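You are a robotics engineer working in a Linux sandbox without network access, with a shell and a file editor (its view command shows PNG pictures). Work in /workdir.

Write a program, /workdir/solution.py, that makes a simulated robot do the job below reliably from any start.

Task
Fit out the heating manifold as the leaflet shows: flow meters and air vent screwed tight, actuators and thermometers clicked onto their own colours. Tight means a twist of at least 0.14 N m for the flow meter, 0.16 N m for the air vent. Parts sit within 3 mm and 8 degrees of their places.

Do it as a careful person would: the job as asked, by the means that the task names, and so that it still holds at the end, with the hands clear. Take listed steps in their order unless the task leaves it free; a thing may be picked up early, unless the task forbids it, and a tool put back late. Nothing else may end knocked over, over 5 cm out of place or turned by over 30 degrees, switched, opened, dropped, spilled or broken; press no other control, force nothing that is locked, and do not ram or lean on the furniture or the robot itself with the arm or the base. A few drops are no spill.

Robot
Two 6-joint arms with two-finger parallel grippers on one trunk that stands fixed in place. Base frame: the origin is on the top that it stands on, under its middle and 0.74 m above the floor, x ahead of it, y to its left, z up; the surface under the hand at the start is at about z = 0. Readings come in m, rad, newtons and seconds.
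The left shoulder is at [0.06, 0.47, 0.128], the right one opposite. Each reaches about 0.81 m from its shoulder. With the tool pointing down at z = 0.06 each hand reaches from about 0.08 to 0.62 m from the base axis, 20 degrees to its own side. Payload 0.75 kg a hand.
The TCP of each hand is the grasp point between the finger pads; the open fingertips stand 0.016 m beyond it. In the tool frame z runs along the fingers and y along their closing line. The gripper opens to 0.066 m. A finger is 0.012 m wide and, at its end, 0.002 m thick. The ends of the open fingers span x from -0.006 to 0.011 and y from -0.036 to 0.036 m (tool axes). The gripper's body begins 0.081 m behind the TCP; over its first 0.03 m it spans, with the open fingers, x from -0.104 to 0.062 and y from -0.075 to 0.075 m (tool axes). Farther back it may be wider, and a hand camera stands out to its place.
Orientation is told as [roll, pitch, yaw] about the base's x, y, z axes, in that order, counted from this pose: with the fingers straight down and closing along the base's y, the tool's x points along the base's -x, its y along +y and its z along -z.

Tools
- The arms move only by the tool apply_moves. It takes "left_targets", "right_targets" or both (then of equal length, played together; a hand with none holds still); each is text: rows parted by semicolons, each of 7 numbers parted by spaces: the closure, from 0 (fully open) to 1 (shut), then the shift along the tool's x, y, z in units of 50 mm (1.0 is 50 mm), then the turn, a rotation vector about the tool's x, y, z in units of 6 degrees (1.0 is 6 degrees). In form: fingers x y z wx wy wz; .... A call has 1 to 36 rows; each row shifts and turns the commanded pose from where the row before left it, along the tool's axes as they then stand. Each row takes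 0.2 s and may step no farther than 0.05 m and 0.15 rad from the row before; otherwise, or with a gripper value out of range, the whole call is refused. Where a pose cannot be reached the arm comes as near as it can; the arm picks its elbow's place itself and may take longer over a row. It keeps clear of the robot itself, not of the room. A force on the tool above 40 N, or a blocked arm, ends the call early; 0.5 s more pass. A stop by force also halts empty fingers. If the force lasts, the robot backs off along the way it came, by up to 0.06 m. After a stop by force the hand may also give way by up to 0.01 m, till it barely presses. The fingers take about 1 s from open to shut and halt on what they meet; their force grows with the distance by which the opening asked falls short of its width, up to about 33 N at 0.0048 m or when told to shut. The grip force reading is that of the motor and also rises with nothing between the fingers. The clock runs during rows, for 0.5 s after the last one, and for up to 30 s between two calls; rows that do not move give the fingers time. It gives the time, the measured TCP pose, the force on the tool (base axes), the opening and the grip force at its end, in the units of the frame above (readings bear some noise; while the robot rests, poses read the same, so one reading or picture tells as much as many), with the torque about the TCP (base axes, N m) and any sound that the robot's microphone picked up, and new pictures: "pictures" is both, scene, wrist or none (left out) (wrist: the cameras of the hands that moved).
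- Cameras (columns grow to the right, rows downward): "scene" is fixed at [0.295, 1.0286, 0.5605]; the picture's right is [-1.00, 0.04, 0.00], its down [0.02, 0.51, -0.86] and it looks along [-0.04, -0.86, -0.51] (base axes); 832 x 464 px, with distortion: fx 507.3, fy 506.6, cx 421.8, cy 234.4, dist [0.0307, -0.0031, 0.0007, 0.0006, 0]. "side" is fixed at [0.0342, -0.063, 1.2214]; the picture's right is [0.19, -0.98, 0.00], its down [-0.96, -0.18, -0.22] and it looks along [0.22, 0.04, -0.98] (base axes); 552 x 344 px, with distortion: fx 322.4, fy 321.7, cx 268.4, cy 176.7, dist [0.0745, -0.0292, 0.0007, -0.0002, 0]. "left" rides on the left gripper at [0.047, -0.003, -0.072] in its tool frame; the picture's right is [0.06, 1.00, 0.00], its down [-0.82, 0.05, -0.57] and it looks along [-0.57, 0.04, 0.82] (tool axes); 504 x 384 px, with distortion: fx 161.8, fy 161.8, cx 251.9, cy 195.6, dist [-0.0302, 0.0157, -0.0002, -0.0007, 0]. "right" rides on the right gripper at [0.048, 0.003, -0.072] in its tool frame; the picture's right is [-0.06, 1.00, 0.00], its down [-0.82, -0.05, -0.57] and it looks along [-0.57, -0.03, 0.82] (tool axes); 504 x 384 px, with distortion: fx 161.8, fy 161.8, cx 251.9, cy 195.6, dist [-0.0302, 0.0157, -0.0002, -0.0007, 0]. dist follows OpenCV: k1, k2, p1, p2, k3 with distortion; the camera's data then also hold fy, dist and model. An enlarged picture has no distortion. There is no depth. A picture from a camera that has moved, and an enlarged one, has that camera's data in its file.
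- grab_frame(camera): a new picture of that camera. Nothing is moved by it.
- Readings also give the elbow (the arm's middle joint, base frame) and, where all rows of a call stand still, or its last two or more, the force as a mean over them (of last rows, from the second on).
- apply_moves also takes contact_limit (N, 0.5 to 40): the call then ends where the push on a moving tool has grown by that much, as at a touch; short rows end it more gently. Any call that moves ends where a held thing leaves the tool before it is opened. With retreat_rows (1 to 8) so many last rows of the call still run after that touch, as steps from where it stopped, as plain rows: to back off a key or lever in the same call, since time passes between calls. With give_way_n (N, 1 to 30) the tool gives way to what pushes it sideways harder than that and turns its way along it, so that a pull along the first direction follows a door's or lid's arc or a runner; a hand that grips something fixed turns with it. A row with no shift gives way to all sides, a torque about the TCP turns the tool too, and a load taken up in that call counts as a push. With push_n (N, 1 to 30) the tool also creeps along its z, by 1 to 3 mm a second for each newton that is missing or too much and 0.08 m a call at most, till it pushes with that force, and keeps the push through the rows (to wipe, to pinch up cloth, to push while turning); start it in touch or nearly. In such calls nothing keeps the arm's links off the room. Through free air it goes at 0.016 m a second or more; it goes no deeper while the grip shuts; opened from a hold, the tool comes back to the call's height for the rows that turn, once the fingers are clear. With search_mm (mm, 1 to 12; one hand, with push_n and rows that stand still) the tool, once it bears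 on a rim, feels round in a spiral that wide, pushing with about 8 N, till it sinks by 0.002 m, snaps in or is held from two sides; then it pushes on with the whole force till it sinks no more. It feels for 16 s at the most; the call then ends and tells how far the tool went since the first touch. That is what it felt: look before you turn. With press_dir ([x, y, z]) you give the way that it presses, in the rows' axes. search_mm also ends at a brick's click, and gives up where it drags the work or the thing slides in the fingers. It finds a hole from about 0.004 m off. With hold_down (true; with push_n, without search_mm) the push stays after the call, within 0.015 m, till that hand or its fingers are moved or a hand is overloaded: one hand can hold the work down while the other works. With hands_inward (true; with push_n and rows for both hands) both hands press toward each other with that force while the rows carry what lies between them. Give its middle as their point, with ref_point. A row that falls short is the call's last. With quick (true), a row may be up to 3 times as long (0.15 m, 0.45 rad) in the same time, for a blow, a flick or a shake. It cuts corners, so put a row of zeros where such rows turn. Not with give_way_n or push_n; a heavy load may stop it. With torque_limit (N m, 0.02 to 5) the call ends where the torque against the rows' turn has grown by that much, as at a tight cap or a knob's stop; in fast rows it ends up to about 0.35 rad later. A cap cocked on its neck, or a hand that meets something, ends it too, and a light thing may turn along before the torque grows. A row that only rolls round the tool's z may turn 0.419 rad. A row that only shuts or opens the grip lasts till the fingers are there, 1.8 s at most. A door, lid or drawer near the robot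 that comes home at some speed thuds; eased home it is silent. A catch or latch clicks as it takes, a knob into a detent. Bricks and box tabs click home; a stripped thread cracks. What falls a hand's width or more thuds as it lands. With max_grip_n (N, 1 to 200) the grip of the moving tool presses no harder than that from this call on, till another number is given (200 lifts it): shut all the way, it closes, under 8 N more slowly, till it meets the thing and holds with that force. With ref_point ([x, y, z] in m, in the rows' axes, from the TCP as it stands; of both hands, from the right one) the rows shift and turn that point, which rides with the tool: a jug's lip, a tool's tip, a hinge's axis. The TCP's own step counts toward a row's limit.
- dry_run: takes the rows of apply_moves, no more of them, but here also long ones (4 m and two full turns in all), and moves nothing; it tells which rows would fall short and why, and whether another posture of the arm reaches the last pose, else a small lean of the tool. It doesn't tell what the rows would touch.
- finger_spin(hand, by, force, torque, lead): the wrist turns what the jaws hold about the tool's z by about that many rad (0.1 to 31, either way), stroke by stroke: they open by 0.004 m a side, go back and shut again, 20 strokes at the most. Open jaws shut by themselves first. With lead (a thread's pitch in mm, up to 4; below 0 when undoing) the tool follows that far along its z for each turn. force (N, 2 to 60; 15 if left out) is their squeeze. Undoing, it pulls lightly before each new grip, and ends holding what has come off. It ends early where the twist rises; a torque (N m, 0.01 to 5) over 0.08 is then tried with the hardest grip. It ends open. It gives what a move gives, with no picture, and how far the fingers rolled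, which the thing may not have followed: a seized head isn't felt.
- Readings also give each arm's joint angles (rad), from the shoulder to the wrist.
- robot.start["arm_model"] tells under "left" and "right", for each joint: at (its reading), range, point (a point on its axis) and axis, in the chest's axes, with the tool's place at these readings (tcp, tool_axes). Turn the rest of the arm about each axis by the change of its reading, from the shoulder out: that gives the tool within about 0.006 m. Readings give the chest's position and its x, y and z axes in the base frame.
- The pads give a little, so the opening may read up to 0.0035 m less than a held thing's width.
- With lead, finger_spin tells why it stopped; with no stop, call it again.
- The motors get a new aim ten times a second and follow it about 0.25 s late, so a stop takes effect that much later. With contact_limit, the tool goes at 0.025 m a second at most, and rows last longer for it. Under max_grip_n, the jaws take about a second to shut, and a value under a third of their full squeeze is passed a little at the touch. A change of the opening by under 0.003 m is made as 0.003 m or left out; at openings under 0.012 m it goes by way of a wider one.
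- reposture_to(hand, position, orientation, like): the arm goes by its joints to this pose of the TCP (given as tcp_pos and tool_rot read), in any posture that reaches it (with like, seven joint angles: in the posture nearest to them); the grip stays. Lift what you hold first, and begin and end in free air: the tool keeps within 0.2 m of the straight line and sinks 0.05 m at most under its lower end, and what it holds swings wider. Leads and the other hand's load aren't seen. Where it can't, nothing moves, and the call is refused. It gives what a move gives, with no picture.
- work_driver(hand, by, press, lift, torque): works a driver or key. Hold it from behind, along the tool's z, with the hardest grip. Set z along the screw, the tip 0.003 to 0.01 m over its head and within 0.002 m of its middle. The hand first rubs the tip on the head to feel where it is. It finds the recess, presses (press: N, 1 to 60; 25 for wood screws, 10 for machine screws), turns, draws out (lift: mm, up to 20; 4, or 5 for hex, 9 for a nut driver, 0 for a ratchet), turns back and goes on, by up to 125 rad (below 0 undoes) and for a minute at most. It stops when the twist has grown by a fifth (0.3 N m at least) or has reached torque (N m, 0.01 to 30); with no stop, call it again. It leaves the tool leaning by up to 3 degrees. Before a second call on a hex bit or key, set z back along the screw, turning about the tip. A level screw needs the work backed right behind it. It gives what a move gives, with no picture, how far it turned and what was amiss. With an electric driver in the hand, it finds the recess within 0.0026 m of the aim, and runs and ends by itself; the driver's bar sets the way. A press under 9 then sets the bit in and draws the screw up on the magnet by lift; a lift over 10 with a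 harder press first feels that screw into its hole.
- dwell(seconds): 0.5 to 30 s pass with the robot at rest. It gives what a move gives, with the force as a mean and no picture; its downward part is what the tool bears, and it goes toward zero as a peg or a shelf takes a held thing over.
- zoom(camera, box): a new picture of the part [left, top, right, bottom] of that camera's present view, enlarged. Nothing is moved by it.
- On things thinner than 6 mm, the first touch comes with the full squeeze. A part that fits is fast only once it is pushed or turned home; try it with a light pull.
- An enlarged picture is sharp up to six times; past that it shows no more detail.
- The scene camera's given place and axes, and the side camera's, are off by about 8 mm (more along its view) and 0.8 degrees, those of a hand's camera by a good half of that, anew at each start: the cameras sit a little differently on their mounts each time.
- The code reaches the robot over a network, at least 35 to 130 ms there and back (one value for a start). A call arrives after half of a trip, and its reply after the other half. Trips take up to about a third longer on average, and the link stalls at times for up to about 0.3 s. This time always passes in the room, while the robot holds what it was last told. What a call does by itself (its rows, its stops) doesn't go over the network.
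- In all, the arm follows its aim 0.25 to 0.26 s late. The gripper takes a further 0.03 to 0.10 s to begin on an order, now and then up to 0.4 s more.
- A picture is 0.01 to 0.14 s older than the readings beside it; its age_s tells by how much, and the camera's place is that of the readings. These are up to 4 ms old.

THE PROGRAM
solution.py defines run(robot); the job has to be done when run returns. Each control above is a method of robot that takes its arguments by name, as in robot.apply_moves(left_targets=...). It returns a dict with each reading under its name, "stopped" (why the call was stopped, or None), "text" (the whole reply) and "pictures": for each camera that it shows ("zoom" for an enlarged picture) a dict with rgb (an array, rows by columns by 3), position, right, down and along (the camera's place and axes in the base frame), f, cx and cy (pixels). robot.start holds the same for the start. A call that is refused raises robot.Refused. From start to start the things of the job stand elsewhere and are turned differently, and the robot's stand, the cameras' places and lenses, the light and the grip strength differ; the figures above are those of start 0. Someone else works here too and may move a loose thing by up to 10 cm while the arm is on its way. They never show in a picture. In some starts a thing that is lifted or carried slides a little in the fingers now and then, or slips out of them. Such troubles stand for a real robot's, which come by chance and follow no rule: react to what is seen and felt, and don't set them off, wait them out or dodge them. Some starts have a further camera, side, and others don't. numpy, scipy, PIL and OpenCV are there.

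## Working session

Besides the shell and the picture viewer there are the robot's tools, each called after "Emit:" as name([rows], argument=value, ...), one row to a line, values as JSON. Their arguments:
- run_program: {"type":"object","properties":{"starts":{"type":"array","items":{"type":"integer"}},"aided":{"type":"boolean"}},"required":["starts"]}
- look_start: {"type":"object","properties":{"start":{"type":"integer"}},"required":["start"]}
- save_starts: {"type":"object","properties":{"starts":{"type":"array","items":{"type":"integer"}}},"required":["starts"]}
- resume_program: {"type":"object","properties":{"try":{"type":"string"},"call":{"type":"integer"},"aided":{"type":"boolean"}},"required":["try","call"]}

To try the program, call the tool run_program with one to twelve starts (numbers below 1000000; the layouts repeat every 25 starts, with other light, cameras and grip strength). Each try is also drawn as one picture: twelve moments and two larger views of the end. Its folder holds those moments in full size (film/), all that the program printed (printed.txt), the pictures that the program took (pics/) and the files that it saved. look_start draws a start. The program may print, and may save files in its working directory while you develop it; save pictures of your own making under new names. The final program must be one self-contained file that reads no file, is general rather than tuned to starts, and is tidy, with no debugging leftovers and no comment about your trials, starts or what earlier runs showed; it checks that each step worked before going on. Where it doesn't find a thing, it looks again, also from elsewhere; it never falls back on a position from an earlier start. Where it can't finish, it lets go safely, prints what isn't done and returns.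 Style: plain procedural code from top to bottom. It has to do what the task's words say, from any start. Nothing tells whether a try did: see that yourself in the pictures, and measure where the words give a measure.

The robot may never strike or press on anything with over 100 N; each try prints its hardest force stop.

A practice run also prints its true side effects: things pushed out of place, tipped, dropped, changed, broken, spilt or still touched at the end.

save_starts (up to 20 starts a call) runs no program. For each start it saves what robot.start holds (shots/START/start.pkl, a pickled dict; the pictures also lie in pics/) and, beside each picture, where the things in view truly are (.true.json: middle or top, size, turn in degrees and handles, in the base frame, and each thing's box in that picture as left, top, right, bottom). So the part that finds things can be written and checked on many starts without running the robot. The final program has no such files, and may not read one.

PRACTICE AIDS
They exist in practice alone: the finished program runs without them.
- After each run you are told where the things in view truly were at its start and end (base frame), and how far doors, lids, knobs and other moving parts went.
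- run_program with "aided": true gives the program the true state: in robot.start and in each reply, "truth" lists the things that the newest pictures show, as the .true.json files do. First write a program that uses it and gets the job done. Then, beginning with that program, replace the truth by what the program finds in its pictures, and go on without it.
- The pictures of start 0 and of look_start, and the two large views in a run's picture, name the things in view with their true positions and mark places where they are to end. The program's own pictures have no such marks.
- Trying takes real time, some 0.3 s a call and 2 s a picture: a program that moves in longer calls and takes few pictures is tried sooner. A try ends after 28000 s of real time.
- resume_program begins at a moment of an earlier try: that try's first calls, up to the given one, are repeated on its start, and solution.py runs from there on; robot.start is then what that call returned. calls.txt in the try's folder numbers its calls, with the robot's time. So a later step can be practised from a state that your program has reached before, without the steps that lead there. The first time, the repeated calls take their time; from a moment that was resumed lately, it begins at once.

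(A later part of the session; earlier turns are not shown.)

Emit:
run_program(starts=[132,133,134,135,136,137,138,139,140,141,142,143])

```text
start 132: the program ran to its end; ended at 1495 s after 784 calls; force stops 0; side effects: none; picture: runs/061_start132/film.png
truly, at the start (base frame, m): locking collar middle [0.45, 0.544, 0.007], turned -145.0 degrees; locking collar middle [0.598, 0.39, 0.007], turned -136.0 degrees; locking collar middle [0.182, 0.368, 0.007], turned -38.0 degrees; locking collar middle [0.5, 0.278, 0.007], turned 130.0 degrees; valve insert middle [0.284, -0.487, 0.016], turned 12.0 degrees; valve insert middle [0.458, -0.111, 0.016], turned -75.0 degrees; valve insert middle [0.462, -0.033, 0.016], turned 118.0 degrees; valve insert middle [0.448, -0.288, 0.016], turned 178.0 degrees; yellow actuator middle [0.516, -0.387, 0.02], turned -64.0 degrees; blue actuator middle [0.378, -0.257, 0.02], turned 71.0 degrees; green actuator middle [0.514, -0.272, 0.02], turned -158.0 degrees; orange actuator middle [0.086, -0.257, 0.02], turned -83.0 degrees; flow meter middle [0.432, 0.373, 0.011], turned 76.0 degrees; flow meter middle [0.082, 0.086, 0.011], turned -54.0 degrees; flow meter middle [0.47, 0.219, 0.011], turned 48.0 degrees; flow meter middle [0.147, 0.188, 0.011], turned 143.0 degrees
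truly, at the end (base frame, m): locking collar middle [0.38, -0.026, 0.113], turned 42.0 degrees; locking collar middle [0.38, 0.03, 0.113], turned -176.0 degrees; locking collar middle [0.379, -0.08, 0.113], turned 178.0 degrees; locking collar middle [0.38, 0.085, 0.113], turned 86.0 degrees; valve insert middle [0.27, 0.084, 0.095], turned -136.0 degrees; yellow actuator middle [0.269, -0.025, 0.108], turned -88.0 degrees; blue actuator middle [0.27, 0.085, 0.108], turned 165.0 degrees; green actuator middle [0.269, 0.03, 0.108], turned -151.0 degrees; orange actuator middle [0.269, -0.08, 0.108], turned -73.0 degrees; flow meter middle [0.38, 0.085, 0.114], turned -136.0 degrees; flow meter middle [0.379, 0.03, 0.114], turned -50.0 degrees; flow meter middle [0.379, -0.08, 0.114], turned 172.0 degrees; flow meter middle [0.379, -0.025, 0.114], turned 171.0 degrees; air vent middle [0.379, -0.138, 0.113], turned 142.0 degrees; red thermometer middle [0.38, 0.14, 0.092], turned 120.0 degrees; blue thermometer middle [0.27, 0.14, 0.092], turned -55.0 degrees
The manifold is fitted out.

start 133: the program ran to its end; ended at 1600 s after 824 calls; force stops 0; side effects: none; picture: runs/061_start133/film.png
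truly, at the start (base frame, m): locking collar middle [0.52, 0.132, 0.007], turned -25.0 degrees; locking collar middle [0.446, 0.14, 0.007], turned 23.0 degrees; locking collar middle [0.459, 0.05, 0.007], turned 166.0 degrees; locking collar middle [0.204, 0.271, 0.007], turned -111.0 degrees; valve insert middle [0.472, -0.285, 0.016], turned 87.0 degrees; valve insert middle [0.221, -0.335, 0.016], turned 154.0 degrees; valve insert middle [0.199, -0.416, 0.016], turned -42.0 degrees; valve insert middle [0.118, -0.584, 0.016], turned -126.0 degrees; yellow actuator middle [0.393, -0.546, 0.02], turned 61.0 degrees; blue actuator middle [0.359, -0.378, 0.02], turned -179.0 degrees; green actuator middle [0.174, -0.152, 0.02], turned 5.0 degrees; orange actuator middle [0.436, -0.438, 0.02], turned 30.0 degrees; flow meter middle [0.3, 0.404, 0.011], turned 48.0 degrees; flow meter middle [0.19, 0.105, 0.011], turned 14.0 degrees; flow meter middle [0.526, 0.268, 0.011], turned -107.0 degrees; flow meter middle [0.439, 0.323, 0.011], turned 35.0 degrees
truly, at the end (base frame, m): locking collar middle [0.379, -0.017, 0.113], turned -59.0 degrees; locking collar middle [0.377, -0.127, 0.113], turned 75.0 degrees; locking collar middle [0.378, -0.072, 0.113], turned 178.0 degrees; locking collar middle [0.377, -0.182, 0.113], turned 125.0 degrees; valve insert middle [0.269, -0.071, 0.095], turned 137.0 degrees; valve insert middle [0.269, -0.016, 0.095], turned 172.0 degrees; valve insert middle [0.268, -0.125, 0.095], turned 102.0 degrees; valve insert middle [0.267, -0.18, 0.095], turned 92.0 degrees; yellow actuator middle [0.267, -0.126, 0.108], turned -90.0 degrees; blue actuator middle [0.269, -0.016, 0.108], turned -75.0 degrees; green actuator middle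 [0.268, -0.071, 0.108], turned 84.0 degrees; orange actuator middle [0.266, -0.181, 0.108], turned -90.0 degrees; flow meter middle [0.378, -0.073, 0.114], turned 178.0 degrees; flow meter middle [0.376, -0.183, 0.114], turned -126.0 degrees; flow meter middle [0.377, -0.128, 0.114], turned -66.0 degrees; flow meter middle [0.379, -0.018, 0.114], turned 62.0 degrees
The manifold is fitted out.

start 134: the program ran to its end; ended at 1714 s after 893 calls; force stops 0; side effects: none; picture: runs/061_start134/film.png
truly, at the start (base frame, m): locking collar middle [0.151, 0.134, 0.007], turned 35.0 degrees; locking collar middle [0.325, 0.519, 0.007], turned -78.0 degrees; locking collar middle [0.539, 0.204, 0.007], turned -162.0 degrees; locking collar middle [0.47, 0.169, 0.007], turned 106.0 degrees; valve insert middle [0.398, -0.205, 0.016], turned 164.0 degrees; valve insert middle [0.485, -0.045, 0.016], turned 47.0 degrees; valve insert middle [0.116, -0.18, 0.016], turned 156.0 degrees; valve insert middle [0.19, -0.527, 0.016], turned 132.0 degrees; yellow actuator middle [0.32, -0.562, 0.02], turned 21.0 degrees; blue actuator middle [0.2, -0.438, 0.02], turned -61.0 degrees; green actuator middle [0.432, -0.297, 0.02], turned 167.0 degrees; orange actuator middle [0.062, -0.258, 0.02], turned -59.0 degrees; flow meter middle [0.231, 0.523, 0.011], turned -9.0 degrees; flow meter middle [0.15, 0.288, 0.011], turned 155.0 degrees; flow meter middle [0.448, 0.369, 0.011], turned 144.0 degrees; flow meter middle [0.469, 0.057, 0.011], turned 109.0 degrees
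truly, at the end (base frame, m): locking collar middle [0.378, -0.024, 0.113], turned 21.0 degrees; locking collar middle [0.378, 0.031, 0.113], turned -141.0 degrees; locking collar middle [0.378, -0.079, 0.113], turned 108.0 degrees; locking collar middle [0.378, 0.086, 0.113], turned 73.0 degrees; valve insert middle [0.268, -0.024, 0.095], turned 143.0 degrees; valve insert middle [0.267, 0.03, 0.095], turned 39.0 degrees; valve insert middle [0.268, 0.086, 0.095], turned 147.0 degrees; valve insert middle [0.268, -0.079, 0.095], turned 17.0 degrees; yellow actuator middle [0.268, -0.024, 0.108], turned -91.0 degrees; blue actuator middle [0.268, 0.086, 0.108], turned -121.0 degrees; green actuator middle [0.268, 0.031, 0.108], turned -74.0 degrees; orange actuator middle [0.268, -0.079, 0.108], turned -89.0 degrees; flow meter middle [0.378, 0.086, 0.114], turned 45.0 degrees; flow meter middle [0.378, -0.024, 0.114], turned 177.0 degrees; flow meter middle [0.378, 0.031, 0.114], turned -141.0 degrees; flow meter middle [0.378, -0.079, 0.114], turned -168.0 degrees
The manifold is fitted out.

start 135: the program ran to its end; ended at 1531 s after 834 calls; force stops 0; side effects: none; picture: runs/061_start135/film.png
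truly, at the start (base frame, m): locking collar middle [0.461, 0.436, 0.007], turned -121.0 degrees; locking collar middle [0.469, 0.368, 0.007], turned 77.0 degrees; locking collar middle [0.47, 0.53, 0.007], turned -7.0 degrees; locking collar middle [0.421, 0.318, 0.007], turned 11.0 degrees; valve insert middle [0.431, -0.218, 0.016], turned 78.0 degrees; valve insert middle [0.388, -0.254, 0.016], turned 14.0 degrees; valve insert middle [0.494, -0.227, 0.016], turned 65.0 degrees; valve insert middle [0.485, 0.026, 0.016], turned 50.0 degrees; yellow actuator middle [0.439, -0.397, 0.02], turned -52.0 degrees; blue actuator middle [0.484, -0.047, 0.02], turned -95.0 degrees; green actuator middle [0.175, -0.1, 0.02], turned -65.0 degrees; orange actuator middle [0.37, -0.172, 0.02], turned 15.0 degrees; flow meter middle [0.373, 0.609, 0.011], turned -66.0 degrees; flow meter middle [0.175, 0.34, 0.011], turned 84.0 degrees; flow meter middle [0.147, 0.614, 0.011], turned 139.0 degrees; flow meter middle [0.19, 0.111, 0.011], turned -52.0 degrees
truly, at the end (base frame, m): locking collar middle [0.38, 0.021, 0.113], turned -155.0 degrees; locking collar middle [0.379, 0.186, 0.113], turned 18.0 degrees; locking collar middle [0.378, 0.131, 0.113], turned -19.0 degrees; locking collar middle [0.379, 0.075, 0.113], turned -78.0 degrees; valve insert middle [0.269, 0.13, 0.095], turned 74.0 degrees; valve insert middle [0.269, 0.021, 0.095], turned 44.0 degrees; valve insert middle [0.269, 0.075, 0.095], turned 106.0 degrees; valve insert middle [0.269, 0.186, 0.095], turned 21.0 degrees; yellow actuator middle [0.269, 0.075, 0.108], turned -90.0 degrees; blue actuator middle [0.269, 0.185, 0.108], turned -99.0 degrees; green actuator middle [0.269, 0.13,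 0.108], turned -80.0 degrees; orange actuator middle [0.269, 0.02, 0.108], turned -88.0 degrees; flow meter middle [0.379, 0.13, 0.114], turned -138.0 degrees; flow meter middle [0.379, 0.075, 0.114], turned -144.0 degrees; flow meter middle [0.379, 0.185, 0.114], turned 26.0 degrees; flow meter middle [0.379, 0.02, 0.114], turned -142.0 degrees
Mishap with the collar: the part is not seen where it was.
Mishap with the collar: the part does not lie as it was thought to.
The manifold is fitted out.

start 136: the program ran to its end; ended at 1483 s after 792 calls; force stops 0; side effects: none; picture: runs/061_start136/film.png
truly, at the start (base frame, m): locking collar middle [0.191, 0.564, 0.007], turned 103.0 degrees; locking collar middle [0.125, 0.204, 0.007], turned -167.0 degrees; locking collar middle [0.47, 0.376, 0.007], turned -61.0 degrees; locking collar middle [0.483, 0.137, 0.007], turned -62.0 degrees; valve insert middle [0.314, -0.436, 0.016], turned 178.0 degrees; valve insert middle [0.437, -0.257, 0.016], turned -12.0 degrees; valve insert middle [0.119, -0.237, 0.016], turned -84.0 degrees; valve insert middle [0.504, -0.326, 0.016], turned 57.0 degrees; yellow actuator middle [0.53, -0.208, 0.02], turned 162.0 degrees; blue actuator middle [0.21, -0.252, 0.02], turned 173.0 degrees; green actuator middle [0.394, -0.178, 0.02], turned 15.0 degrees; orange actuator middle [0.126, -0.137, 0.02], turned -17.0 degrees; flow meter middle [0.607, 0.408, 0.011], turned 17.0 degrees; flow meter middle [0.209, 0.463, 0.011], turned 144.0 degrees; flow meter middle [0.485, 0.447, 0.011], turned -166.0 degrees; flow meter middle [0.152, 0.061, 0.011], turned 31.0 degrees
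truly, at the end (base frame, m): locking collar middle [0.379, 0.022, 0.113], turned 117.0 degrees; locking collar middle [0.377, 0.186, 0.113], turned -151.0 degrees; locking collar middle [0.378, 0.131, 0.113], turned -107.0 degrees; locking collar middle [0.378, 0.077, 0.113], turned -84.0 degrees; valve insert middle [0.268, 0.185, 0.095], turned -109.0 degrees; valve insert middle [0.269, 0.02, 0.095], turned 18.0 degrees; valve insert middle [0.269, 0.13, 0.095], turned -42.0 degrees; valve insert middle [0.269, 0.076, 0.095], turned 114.0 degrees; yellow actuator middle [0.269, 0.075, 0.108], turned -88.0 degrees; blue actuator middle [0.268, 0.185, 0.108], turned -106.0 degrees; green actuator middle [0.268, 0.13, 0.108], turned -138.0 degrees; orange actuator middle [0.269, 0.02, 0.108], turned -78.0 degrees; flow meter middle [0.378, 0.131, 0.114], turned -161.0 degrees; flow meter middle [0.379, 0.021, 0.114], turned -77.0 degrees; flow meter middle [0.378, 0.186, 0.114], turned 103.0 degrees; flow meter middle [0.379, 0.076, 0.114], turned -68.0 degrees
The manifold is fitted out.

start 137: the program ran to its end; ended at 1618 s after 882 calls; force stops 0; side effects: none; picture: runs/061_start137/film.png
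truly, at the start (base frame, m): locking collar middle [0.501, 0.14, 0.007], turned -175.0 degrees; locking collar middle [0.44, 0.444, 0.007], turned -85.0 degrees; locking collar middle [0.223, 0.331, 0.007], turned -89.0 degrees; locking collar middle [0.493, 0.47, 0.007], turned -107.0 degrees; valve insert middle [0.135, -0.205, 0.016], turned 0.0 degrees; valve insert middle [0.328, -0.331, 0.016], turned 19.0 degrees; valve insert middle [0.185, -0.184, 0.016], turned 85.0 degrees; valve insert middle [0.458, -0.498, 0.016], turned -59.0 degrees; yellow actuator middle [0.472, -0.226, 0.02], turned 37.0 degrees; blue actuator middle [0.38, -0.246, 0.02], turned 93.0 degrees; green actuator middle [0.461, -0.069, 0.02], turned -8.0 degrees; orange actuator middle [0.586, -0.37, 0.02], turned 145.0 degrees; flow meter middle [0.412, 0.519, 0.011], turned -127.0 degrees; flow meter middle [0.48, 0.087, 0.011], turned 66.0 degrees; flow meter middle [0.463, 0.383, 0.011], turned 115.0 degrees; flow meter middle [0.434, 0.291, 0.011], turned 116.0 degrees
truly, at the end (base frame, m): locking collar middle [0.379, -0.025, 0.113], turned 160.0 degrees; locking collar middle [0.38, 0.085, 0.113], turned -145.0 degrees; locking collar middle [0.379, -0.08, 0.113], turned 160.0 degrees; locking collar middle [0.38, 0.03, 0.113], turned -163.0 degrees; valve insert middle [0.27, 0.03, 0.095], turned -7.0 degrees; valve insert middle [0.27, 0.085, 0.095], turned 92.0 degrees; valve insert middle [0.27, -0.024, 0.095], turned 22.0 degrees; yellow actuator middle [0.269, -0.025, 0.108], turned -76.0 degrees; blue actuator middle [0.27, 0.085, 0.108], turned 101.0 degrees; green actuator middle [0.269, 0.03, 0.108], turned 99.0 degrees; orange actuator middle [0.269, -0.08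, 0.108], turned -89.0 degrees; flow meter middle [0.379, 0.03, 0.114], turned -148.0 degrees; flow meter middle [0.379, -0.025, 0.114], turned -76.0 degrees; flow meter middle [0.38, 0.085, 0.114], turned 45.0 degrees; flow meter middle [0.379, -0.08, 0.114], turned 178.0 degrees; air vent middle [0.379, -0.138, 0.113], turned 112.0 degrees
The manifold is fitted out.

start 138: the program ran to its end; ended at 1695 s after 939 calls; force stops 0; side effects: none; picture: runs/061_start138/film.png
truly, at the start (base frame, m): locking collar middle [0.603, 0.256, 0.007], turned -60.0 degrees; locking collar middle [0.469, 0.33, 0.007], turned 34.0 degrees; locking collar middle [0.126, 0.116, 0.007], turned 166.0 degrees; locking collar middle [0.281, 0.429, 0.007], turned -44.0 degrees; valve insert middle [0.463, -0.589, 0.016], turned -101.0 degrees; valve insert middle [0.207, -0.282, 0.016], turned -92.0 degrees; valve insert middle [0.393, -0.476, 0.016], turned -144.0 degrees; valve insert middle [0.445, -0.321, 0.016], turned 83.0 degrees; yellow actuator middle [0.203, -0.462, 0.02], turned -161.0 degrees; blue actuator middle [0.49, -0.512, 0.02], turned -89.0 degrees; green actuator middle [0.475, -0.212, 0.02], turned -43.0 degrees; orange actuator middle [0.51, -0.435, 0.02], turned -139.0 degrees; flow meter middle [0.404, 0.408, 0.011], turned -142.0 degrees; flow meter middle [0.136, 0.051, 0.011], turned 156.0 degrees; flow meter middle [0.553, 0.23, 0.011], turned -90.0 degrees; flow meter middle [0.168, 0.333, 0.011], turned 149.0 degrees
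truly, at the end (base frame, m): locking collar middle [0.378, -0.014, 0.113], turned -93.0 degrees; locking collar middle [0.378, -0.18, 0.113], turned -44.0 degrees; locking collar middle [0.378, -0.069, 0.113], turned 169.0 degrees; locking collar middle [0.379, -0.124, 0.113], turned -13.0 degrees; valve insert middle [0.269, -0.18, 0.095], turned -22.0 degrees; valve insert middle [0.269, -0.125, 0.095], turned -72.0 degrees; valve insert middle [0.268, -0.015, 0.095], turned -75.0 degrees; valve insert middle [0.269, -0.07, 0.095], turned 102.0 degrees; yellow actuator middle [0.268, -0.125, 0.108], turned -99.0 degrees; blue actuator middle [0.268, -0.015, 0.108], turned 0.0 degrees; green actuator middle [0.268, -0.07, 0.108], turned -117.0 degrees; orange actuator middle [0.269, -0.18, 0.108], turned 103.0 degrees; flow meter middle [0.378, -0.015, 0.114], turned 104.0 degrees; flow meter middle [0.378, -0.07, 0.114], turned 179.0 degrees; flow meter middle [0.378, -0.125, 0.114], turned -73.0 degrees; flow meter middle [0.379, -0.18, 0.114], turned -17.0 degrees
Mishap with the flow meter: the part is not in the fingers as it should be.
Mishap with the air vent: the part does not lie as it was thought to.
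Mishap with the blue actuator: the part is not in the fingers as it should be.
Mishap with the green actuator: the part is not in the fingers as it should be.
Mishap with the red thermometer: no grasp brings it to its place.
The manifold is fitted out.

start 139: the program ran to its end; ended at 1716 s after 907 calls; force stops 0; side effects: none; picture: runs/061_start139/film.png
truly, at the start (base frame, m): locking collar middle [0.184, 0.296, 0.007], turned 86.0 degrees; locking collar middle [0.434, 0.122, 0.007], turned -153.0 degrees; locking collar middle [0.055, 0.172, 0.007], turned 104.0 degrees; locking collar middle [0.431, 0.218, 0.007], turned 160.0 degrees; valve insert middle [0.297, -0.358, 0.016], turned -61.0 degrees; valve insert middle [0.438, -0.392, 0.016], turned 83.0 degrees; valve insert middle [0.404, -0.324, 0.016], turned 179.0 degrees; valve insert middle [0.114, -0.249, 0.016], turned -6.0 degrees; yellow actuator middle [0.481, -0.316, 0.02], turned -23.0 degrees; blue actuator middle [0.511, -0.418, 0.02], turned 95.0 degrees; green actuator middle [0.418, -0.212, 0.02], turned 41.0 degrees; orange actuator middle [0.326, -0.288, 0.02], turned -90.0 degrees; flow meter middle [0.335, 0.156, 0.011], turned 50.0 degrees; flow meter middle [0.095, -0.016, 0.011], turned 115.0 degrees; flow meter middle [0.508, 0.343, 0.011], turned 155.0 degrees; flow meter middle [0.433, -0.021, 0.011], turned 101.0 degrees
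truly, at the end (base frame, m): locking collar middle [0.329, -0.078, 0.113], turned -52.0 degrees; locking collar middle [0.328, -0.133, 0.113], turned -120.0 degrees; locking collar middle [0.33, -0.022, 0.113], turned 61.0 degrees; locking collar middle [0.33, 0.033, 0.113], turned 128.0 degrees; valve insert middle [0.22, -0.021, 0.095], turned -16.0 degrees; valve insert middle [0.219, -0.076, 0.095], turned 101.0 degrees; valve insert middle [0.219, -0.13, 0.095], turned 89.0 degrees; valve insert middle [0.221, 0.034, 0.095], turned -13.0 degrees; yellow actuator middle [0.219, -0.076, 0.108], turned -100.0 degrees; blue actuator middle [0.221, 0.034, 0.108], turned -136.0 degrees; green actuator middle [0.22, -0.021, 0.108], turned -61.0 degrees; orange actuator middle [0.218, -0.131, 0.108], turned -91.0 degrees; flow meter middle [0.328, -0.133, 0.114], turned -39.0 degrees; flow meter middle [0.329, -0.078, 0.114], turned 158.0 degrees; flow meter middle [0.331, 0.032, 0.114], turned 21.0 degrees; flow meter middle [0.33, -0.023, 0.114], turned -173.0 degrees
Mishap with the flow meter: the hand does not get to its place.
Mishap with the flow meter: no grasp brings it to its place.
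Mishap with the valve insert: the part is not seen where it was.
Mishap with the valve insert: the part does not lie as it was thought to.
Mishap with the valve insert: no grasp brings it to its place.
Mishap with the green actuator: the arm was stopped on its way: stopped in row 6 (right hand): the held thing left the tool; the commanded pose is now the measured one.
The manifold is fitted out.

start 140: the program ran to its end; ended at 1546 s after 847 calls; force stops 0; side effects: none; picture: runs/061_start140/film.png
truly, at the start (base frame, m): locking collar middle [0.436, 0.402, 0.007], turned -174.0 degrees; locking collar middle [0.495, 0.422, 0.007], turned -137.0 degrees; locking collar middle [0.437, 0.323, 0.007], turned -71.0 degrees; locking collar middle [0.221, 0.221, 0.007], turned 130.0 degrees; valve insert middle [0.469, -0.115, 0.016], turned 173.0 degrees; valve insert middle [0.448, -0.167, 0.016], turned 88.0 degrees; valve insert middle [0.338, -0.467, 0.016], turned -91.0 degrees; valve insert middle [0.323, -0.532, 0.016], turned 102.0 degrees; yellow actuator middle [0.462, -0.039, 0.02], turned 124.0 degrees; blue actuator middle [0.118, -0.33, 0.02], turned -1.0 degrees; green actuator middle [0.186, -0.157, 0.02], turned -1.0 degrees; orange actuator middle [0.415, -0.347, 0.02], turned 78.0 degrees; flow meter middle [0.139, 0.333, 0.011], turned 121.0 degrees; flow meter middle [0.47, 0.16, 0.011], turned -9.0 degrees; flow meter middle [0.464, 0.255, 0.011], turned 68.0 degrees; flow meter middle [0.154, 0.051, 0.011], turned 148.0 degrees
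truly, at the end (base frame, m): locking collar middle [0.376, 0.087, 0.113], turned 129.0 degrees; locking collar middle [0.377, 0.032, 0.113], turned 173.0 degrees; locking collar middle [0.378, -0.023, 0.113], turned -113.0 degrees; locking collar middle [0.378, -0.078, 0.113], turned 151.0 degrees; valve insert middle [0.267, 0.03, 0.095], turned 125.0 degrees; valve insert middle [0.268, -0.025, 0.095], turned 20.0 degrees; valve insert middle [0.266, 0.085, 0.095], turned 6.0 degrees; valve insert middle [0.268, -0.08, 0.095], turned -13.0 degrees; yellow actuator middle [0.268, -0.025, 0.108], turned 153.0 degrees; blue actuator middle [0.266, 0.085, 0.108], turned -59.0 degrees; green actuator middle [0.267, 0.03, 0.108], turned -155.0 degrees; orange actuator middle [0.269, -0.08, 0.108], turned -90.0 degrees; flow meter middle [0.378, -0.078, 0.114], turned 174.0 degrees; flow meter middle [0.377, 0.032, 0.114], turned 174.0 degrees; flow meter middle [0.376, 0.087, 0.114], turned -128.0 degrees; flow meter middle [0.378, -0.023, 0.114], turned -174.0 degrees
Mishap with the flow meter: the part does not lie as it was thought to.
Mishap with the valve insert: the fingers do not find the part.
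The manifold is fitted out.

start 141: the program ran to its end; ended at 1564 s after 826 calls; force stops 0; side effects: none; picture: runs/061_start141/film.png
truly, at the start (base frame, m): locking collar middle [0.522, 0.296, 0.007], turned -106.0 degrees; locking collar middle [0.555, 0.229, 0.007], turned 30.0 degrees; locking collar middle [0.439, 0.155, 0.007], turned 146.0 degrees; locking collar middle [0.552, 0.169, 0.007], turned 158.0 degrees; valve insert middle [0.375, -0.31, 0.016], turned 35.0 degrees; valve insert middle [0.121, -0.315, 0.016], turned 69.0 degrees; valve insert middle [0.177, -0.06, 0.016], turned -23.0 degrees; valve insert middle [0.374, -0.481, 0.016], turned -128.0 degrees; yellow actuator middle [0.49, -0.271, 0.02], turned -65.0 degrees; blue actuator middle [0.47, -0.517, 0.02], turned 42.0 degrees; green actuator middle [0.191, -0.172, 0.02], turned -163.0 degrees; orange actuator middle [0.473, -0.176, 0.02], turned -113.0 degrees; flow meter middle [0.17, 0.228, 0.011], turned 161.0 degrees; flow meter middle [0.283, 0.114, 0.011], turned 163.0 degrees; flow meter middle [0.513, 0.01, 0.011], turned -3.0 degrees; flow meter middle [0.17, 0.374, 0.011], turned -65.0 degrees
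truly, at the end (base frame, m): locking collar middle [0.38, -0.016, 0.113], turned -166.0 degrees; locking collar middle [0.379, -0.07, 0.113], turned 10.0 degrees; locking collar middle [0.378, -0.181, 0.113], turned -164.0 degrees; locking collar middle [0.379, -0.126, 0.113], turned 152.0 degrees; valve insert middle [0.27, -0.125, 0.095], turned 31.0 degrees; valve insert middle [0.269, -0.07, 0.095], turned -175.0 degrees; valve insert middle [0.27, -0.016, 0.095], turned -15.0 degrees; valve insert middle [0.27, -0.18, 0.095], turned -8.0 degrees; yellow actuator middle [0.269, -0.125, 0.108], turned -90.0 degrees; blue actuator middle [0.27, -0.015, 0.108], turned -74.0 degrees; green actuator middle [0.27, -0.07, 0.108], turned -75.0 degrees; orange actuator middle [0.269, -0.18, 0.108], turned -74.0 degrees; flow meter middle [0.38, -0.016, 0.114], turned 54.0 degrees; flow meter middle [0.379, -0.181, 0.114], turned -100.0 degrees; flow meter middle [0.379, -0.126, 0.114], turned -54.0 degrees; flow meter middle [0.38, -0.071, 0.114], turned -171.0 degrees
Mishap with the flow meter: no grasp brings it to its place.
Mishap with the valve insert: the part is not seen where it was.
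Mishap with the orange actuator: the part does not lie as it was thought to.
The manifold is fitted out.

start 142: the program ran to its end; ended at 1572 s after 821 calls; force stops 0; side effects: none; picture: runs/061_start142/film.png
truly, at the start (base frame, m): locking collar middle [0.538, 0.329, 0.007], turned 171.0 degrees; locking collar middle [0.448, 0.091, 0.007], turned 87.0 degrees; locking collar middle [0.45, 0.281, 0.007], turned 126.0 degrees; locking collar middle [0.464, 0.041, 0.007], turned 44.0 degrees; valve insert middle [0.427, -0.5, 0.016], turned -67.0 degrees; valve insert middle [0.435, -0.314, 0.016], turned 17.0 degrees; valve insert middle [0.442, -0.272, 0.016], turned -60.0 degrees; valve insert middle [0.414, -0.457, 0.016], turned 109.0 degrees; yellow actuator middle [0.146, -0.321, 0.02], turned 10.0 degrees; blue actuator middle [0.353, -0.319, 0.02], turned 10.0 degrees; green actuator middle [0.512, -0.482, 0.02], turned -89.0 degrees; orange actuator middle [0.408, -0.219, 0.02], turned -175.0 degrees; flow meter middle [0.456, 0.379, 0.011], turned 166.0 degrees; flow meter middle [0.336, 0.21, 0.011], turned 129.0 degrees; flow meter middle [0.389, 0.484, 0.011], turned -38.0 degrees; flow meter middle [0.156, 0.222, 0.011], turned 118.0 degrees
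truly, at the end (base frame, m): locking collar middle [0.379, 0.085, 0.113], turned 137.0 degrees; locking collar middle [0.379, -0.025, 0.113], turned 140.0 degrees; locking collar middle [0.379, 0.029, 0.113], turned 98.0 degrees; locking collar middle [0.379, -0.08, 0.113], turned 76.0 degrees; valve insert middle [0.269, -0.081, 0.095], turned 172.0 degrees; valve insert middle [0.269, 0.084, 0.095], turned 46.0 degrees; valve insert middle [0.269, -0.026, 0.095], turned 36.0 degrees; valve insert middle [0.269, 0.03, 0.095], turned 168.0 degrees; yellow actuator middle [0.269, -0.025, 0.108], turned -96.0 degrees; blue actuator middle [0.269, 0.085, 0.108], turned -96.0 degrees; green actuator middle [0.269, 0.03, 0.108], turned -94.0 degrees; orange actuator middle [0.269, -0.08, 0.108], turned -84.0 degrees; flow meter middle [0.379, 0.085, 0.114], turned 57.0 degrees; flow meter middle [0.379, -0.08, 0.114], turned -119.0 degrees; flow meter middle [0.379, 0.03, 0.114], turned 69.0 degrees; flow meter middle [0.379, -0.025, 0.114], turned -175.0 degrees
Mishap with the flow meter: no grasp brings it to its place.
Mishap with the valve insert: the part is not seen where it was.
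Mishap with the orange actuator: the part does not lie as it was thought to.
The manifold is fitted out.

start 143: the program ran to its end; ended at 1573 s after 824 calls; force stops 0; side effects: none; picture: runs/061_start143/film.png
truly, at the start (base frame, m): locking collar middle [0.216, 0.539, 0.007], turned 131.0 degrees; locking collar middle [0.208, 0.222, 0.007], turned -85.0 degrees; locking collar middle [0.109, 0.298, 0.007], turned -139.0 degrees; locking collar middle [0.506, 0.126, 0.007], turned -21.0 degrees; valve insert middle [0.313, -0.539, 0.016], turned 147.0 degrees; valve insert middle [0.494, -0.172, 0.016], turned -5.0 degrees; valve insert middle [0.442, -0.063, 0.016], turned 23.0 degrees; valve insert middle [0.183, -0.111, 0.016], turned 118.0 degrees; yellow actuator middle [0.54, -0.312, 0.02], turned -147.0 degrees; blue actuator middle [0.076, -0.175, 0.02], turned -57.0 degrees; green actuator middle [0.452, -0.442, 0.02], turned 160.0 degrees; orange actuator middle [0.421, -0.358, 0.02], turned 141.0 degrees; flow meter middle [0.126, 0.156, 0.011], turned 56.0 degrees; flow meter middle [0.201, 0.344, 0.011], turned 93.0 degrees; flow meter middle [0.196, 0.085, 0.011], turned -145.0 degrees; flow meter middle [0.366, 0.209, 0.011], turned 168.0 degrees
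truly, at the end (base frame, m): locking collar middle [0.38, -0.08, 0.113], turned -85.0 degrees; locking collar middle [0.379, 0.085, 0.113], turned -76.0 degrees; locking collar middle [0.379, -0.025, 0.113], turned 109.0 degrees; locking collar middle [0.379, 0.03, 0.113], turned -38.0 degrees; valve insert middle [0.269, -0.026, 0.095], turned -143.0 degrees; valve insert middle [0.27, 0.029, 0.095], turned 24.0 degrees; valve insert middle [0.269, -0.08, 0.095], turned -15.0 degrees; valve insert middle [0.27, 0.084, 0.095], turned 126.0 degrees; yellow actuator middle [0.269, -0.025, 0.108], turned -89.0 degrees; blue actuator middle [0.269, 0.085, 0.108], turned 178.0 degrees; green actuator middle [0.269, 0.03, 0.108], turned -162.0 degrees; orange actuator middle [0.269, -0.08, 0.108], turned -91.0 degrees; flow meter middle [0.379, 0.085, 0.114], turned 9.0 degrees; flow meter middle [0.379, 0.03, 0.114], turned -129.0 degrees; flow meter middle [0.379, -0.025, 0.114], turned -136.0 degrees; flow meter middle [0.379, -0.08, 0.114], turned -169.0 degrees
Mishap with the flow meter: no grasp brings it to its place.
The manifold is fitted out.
```

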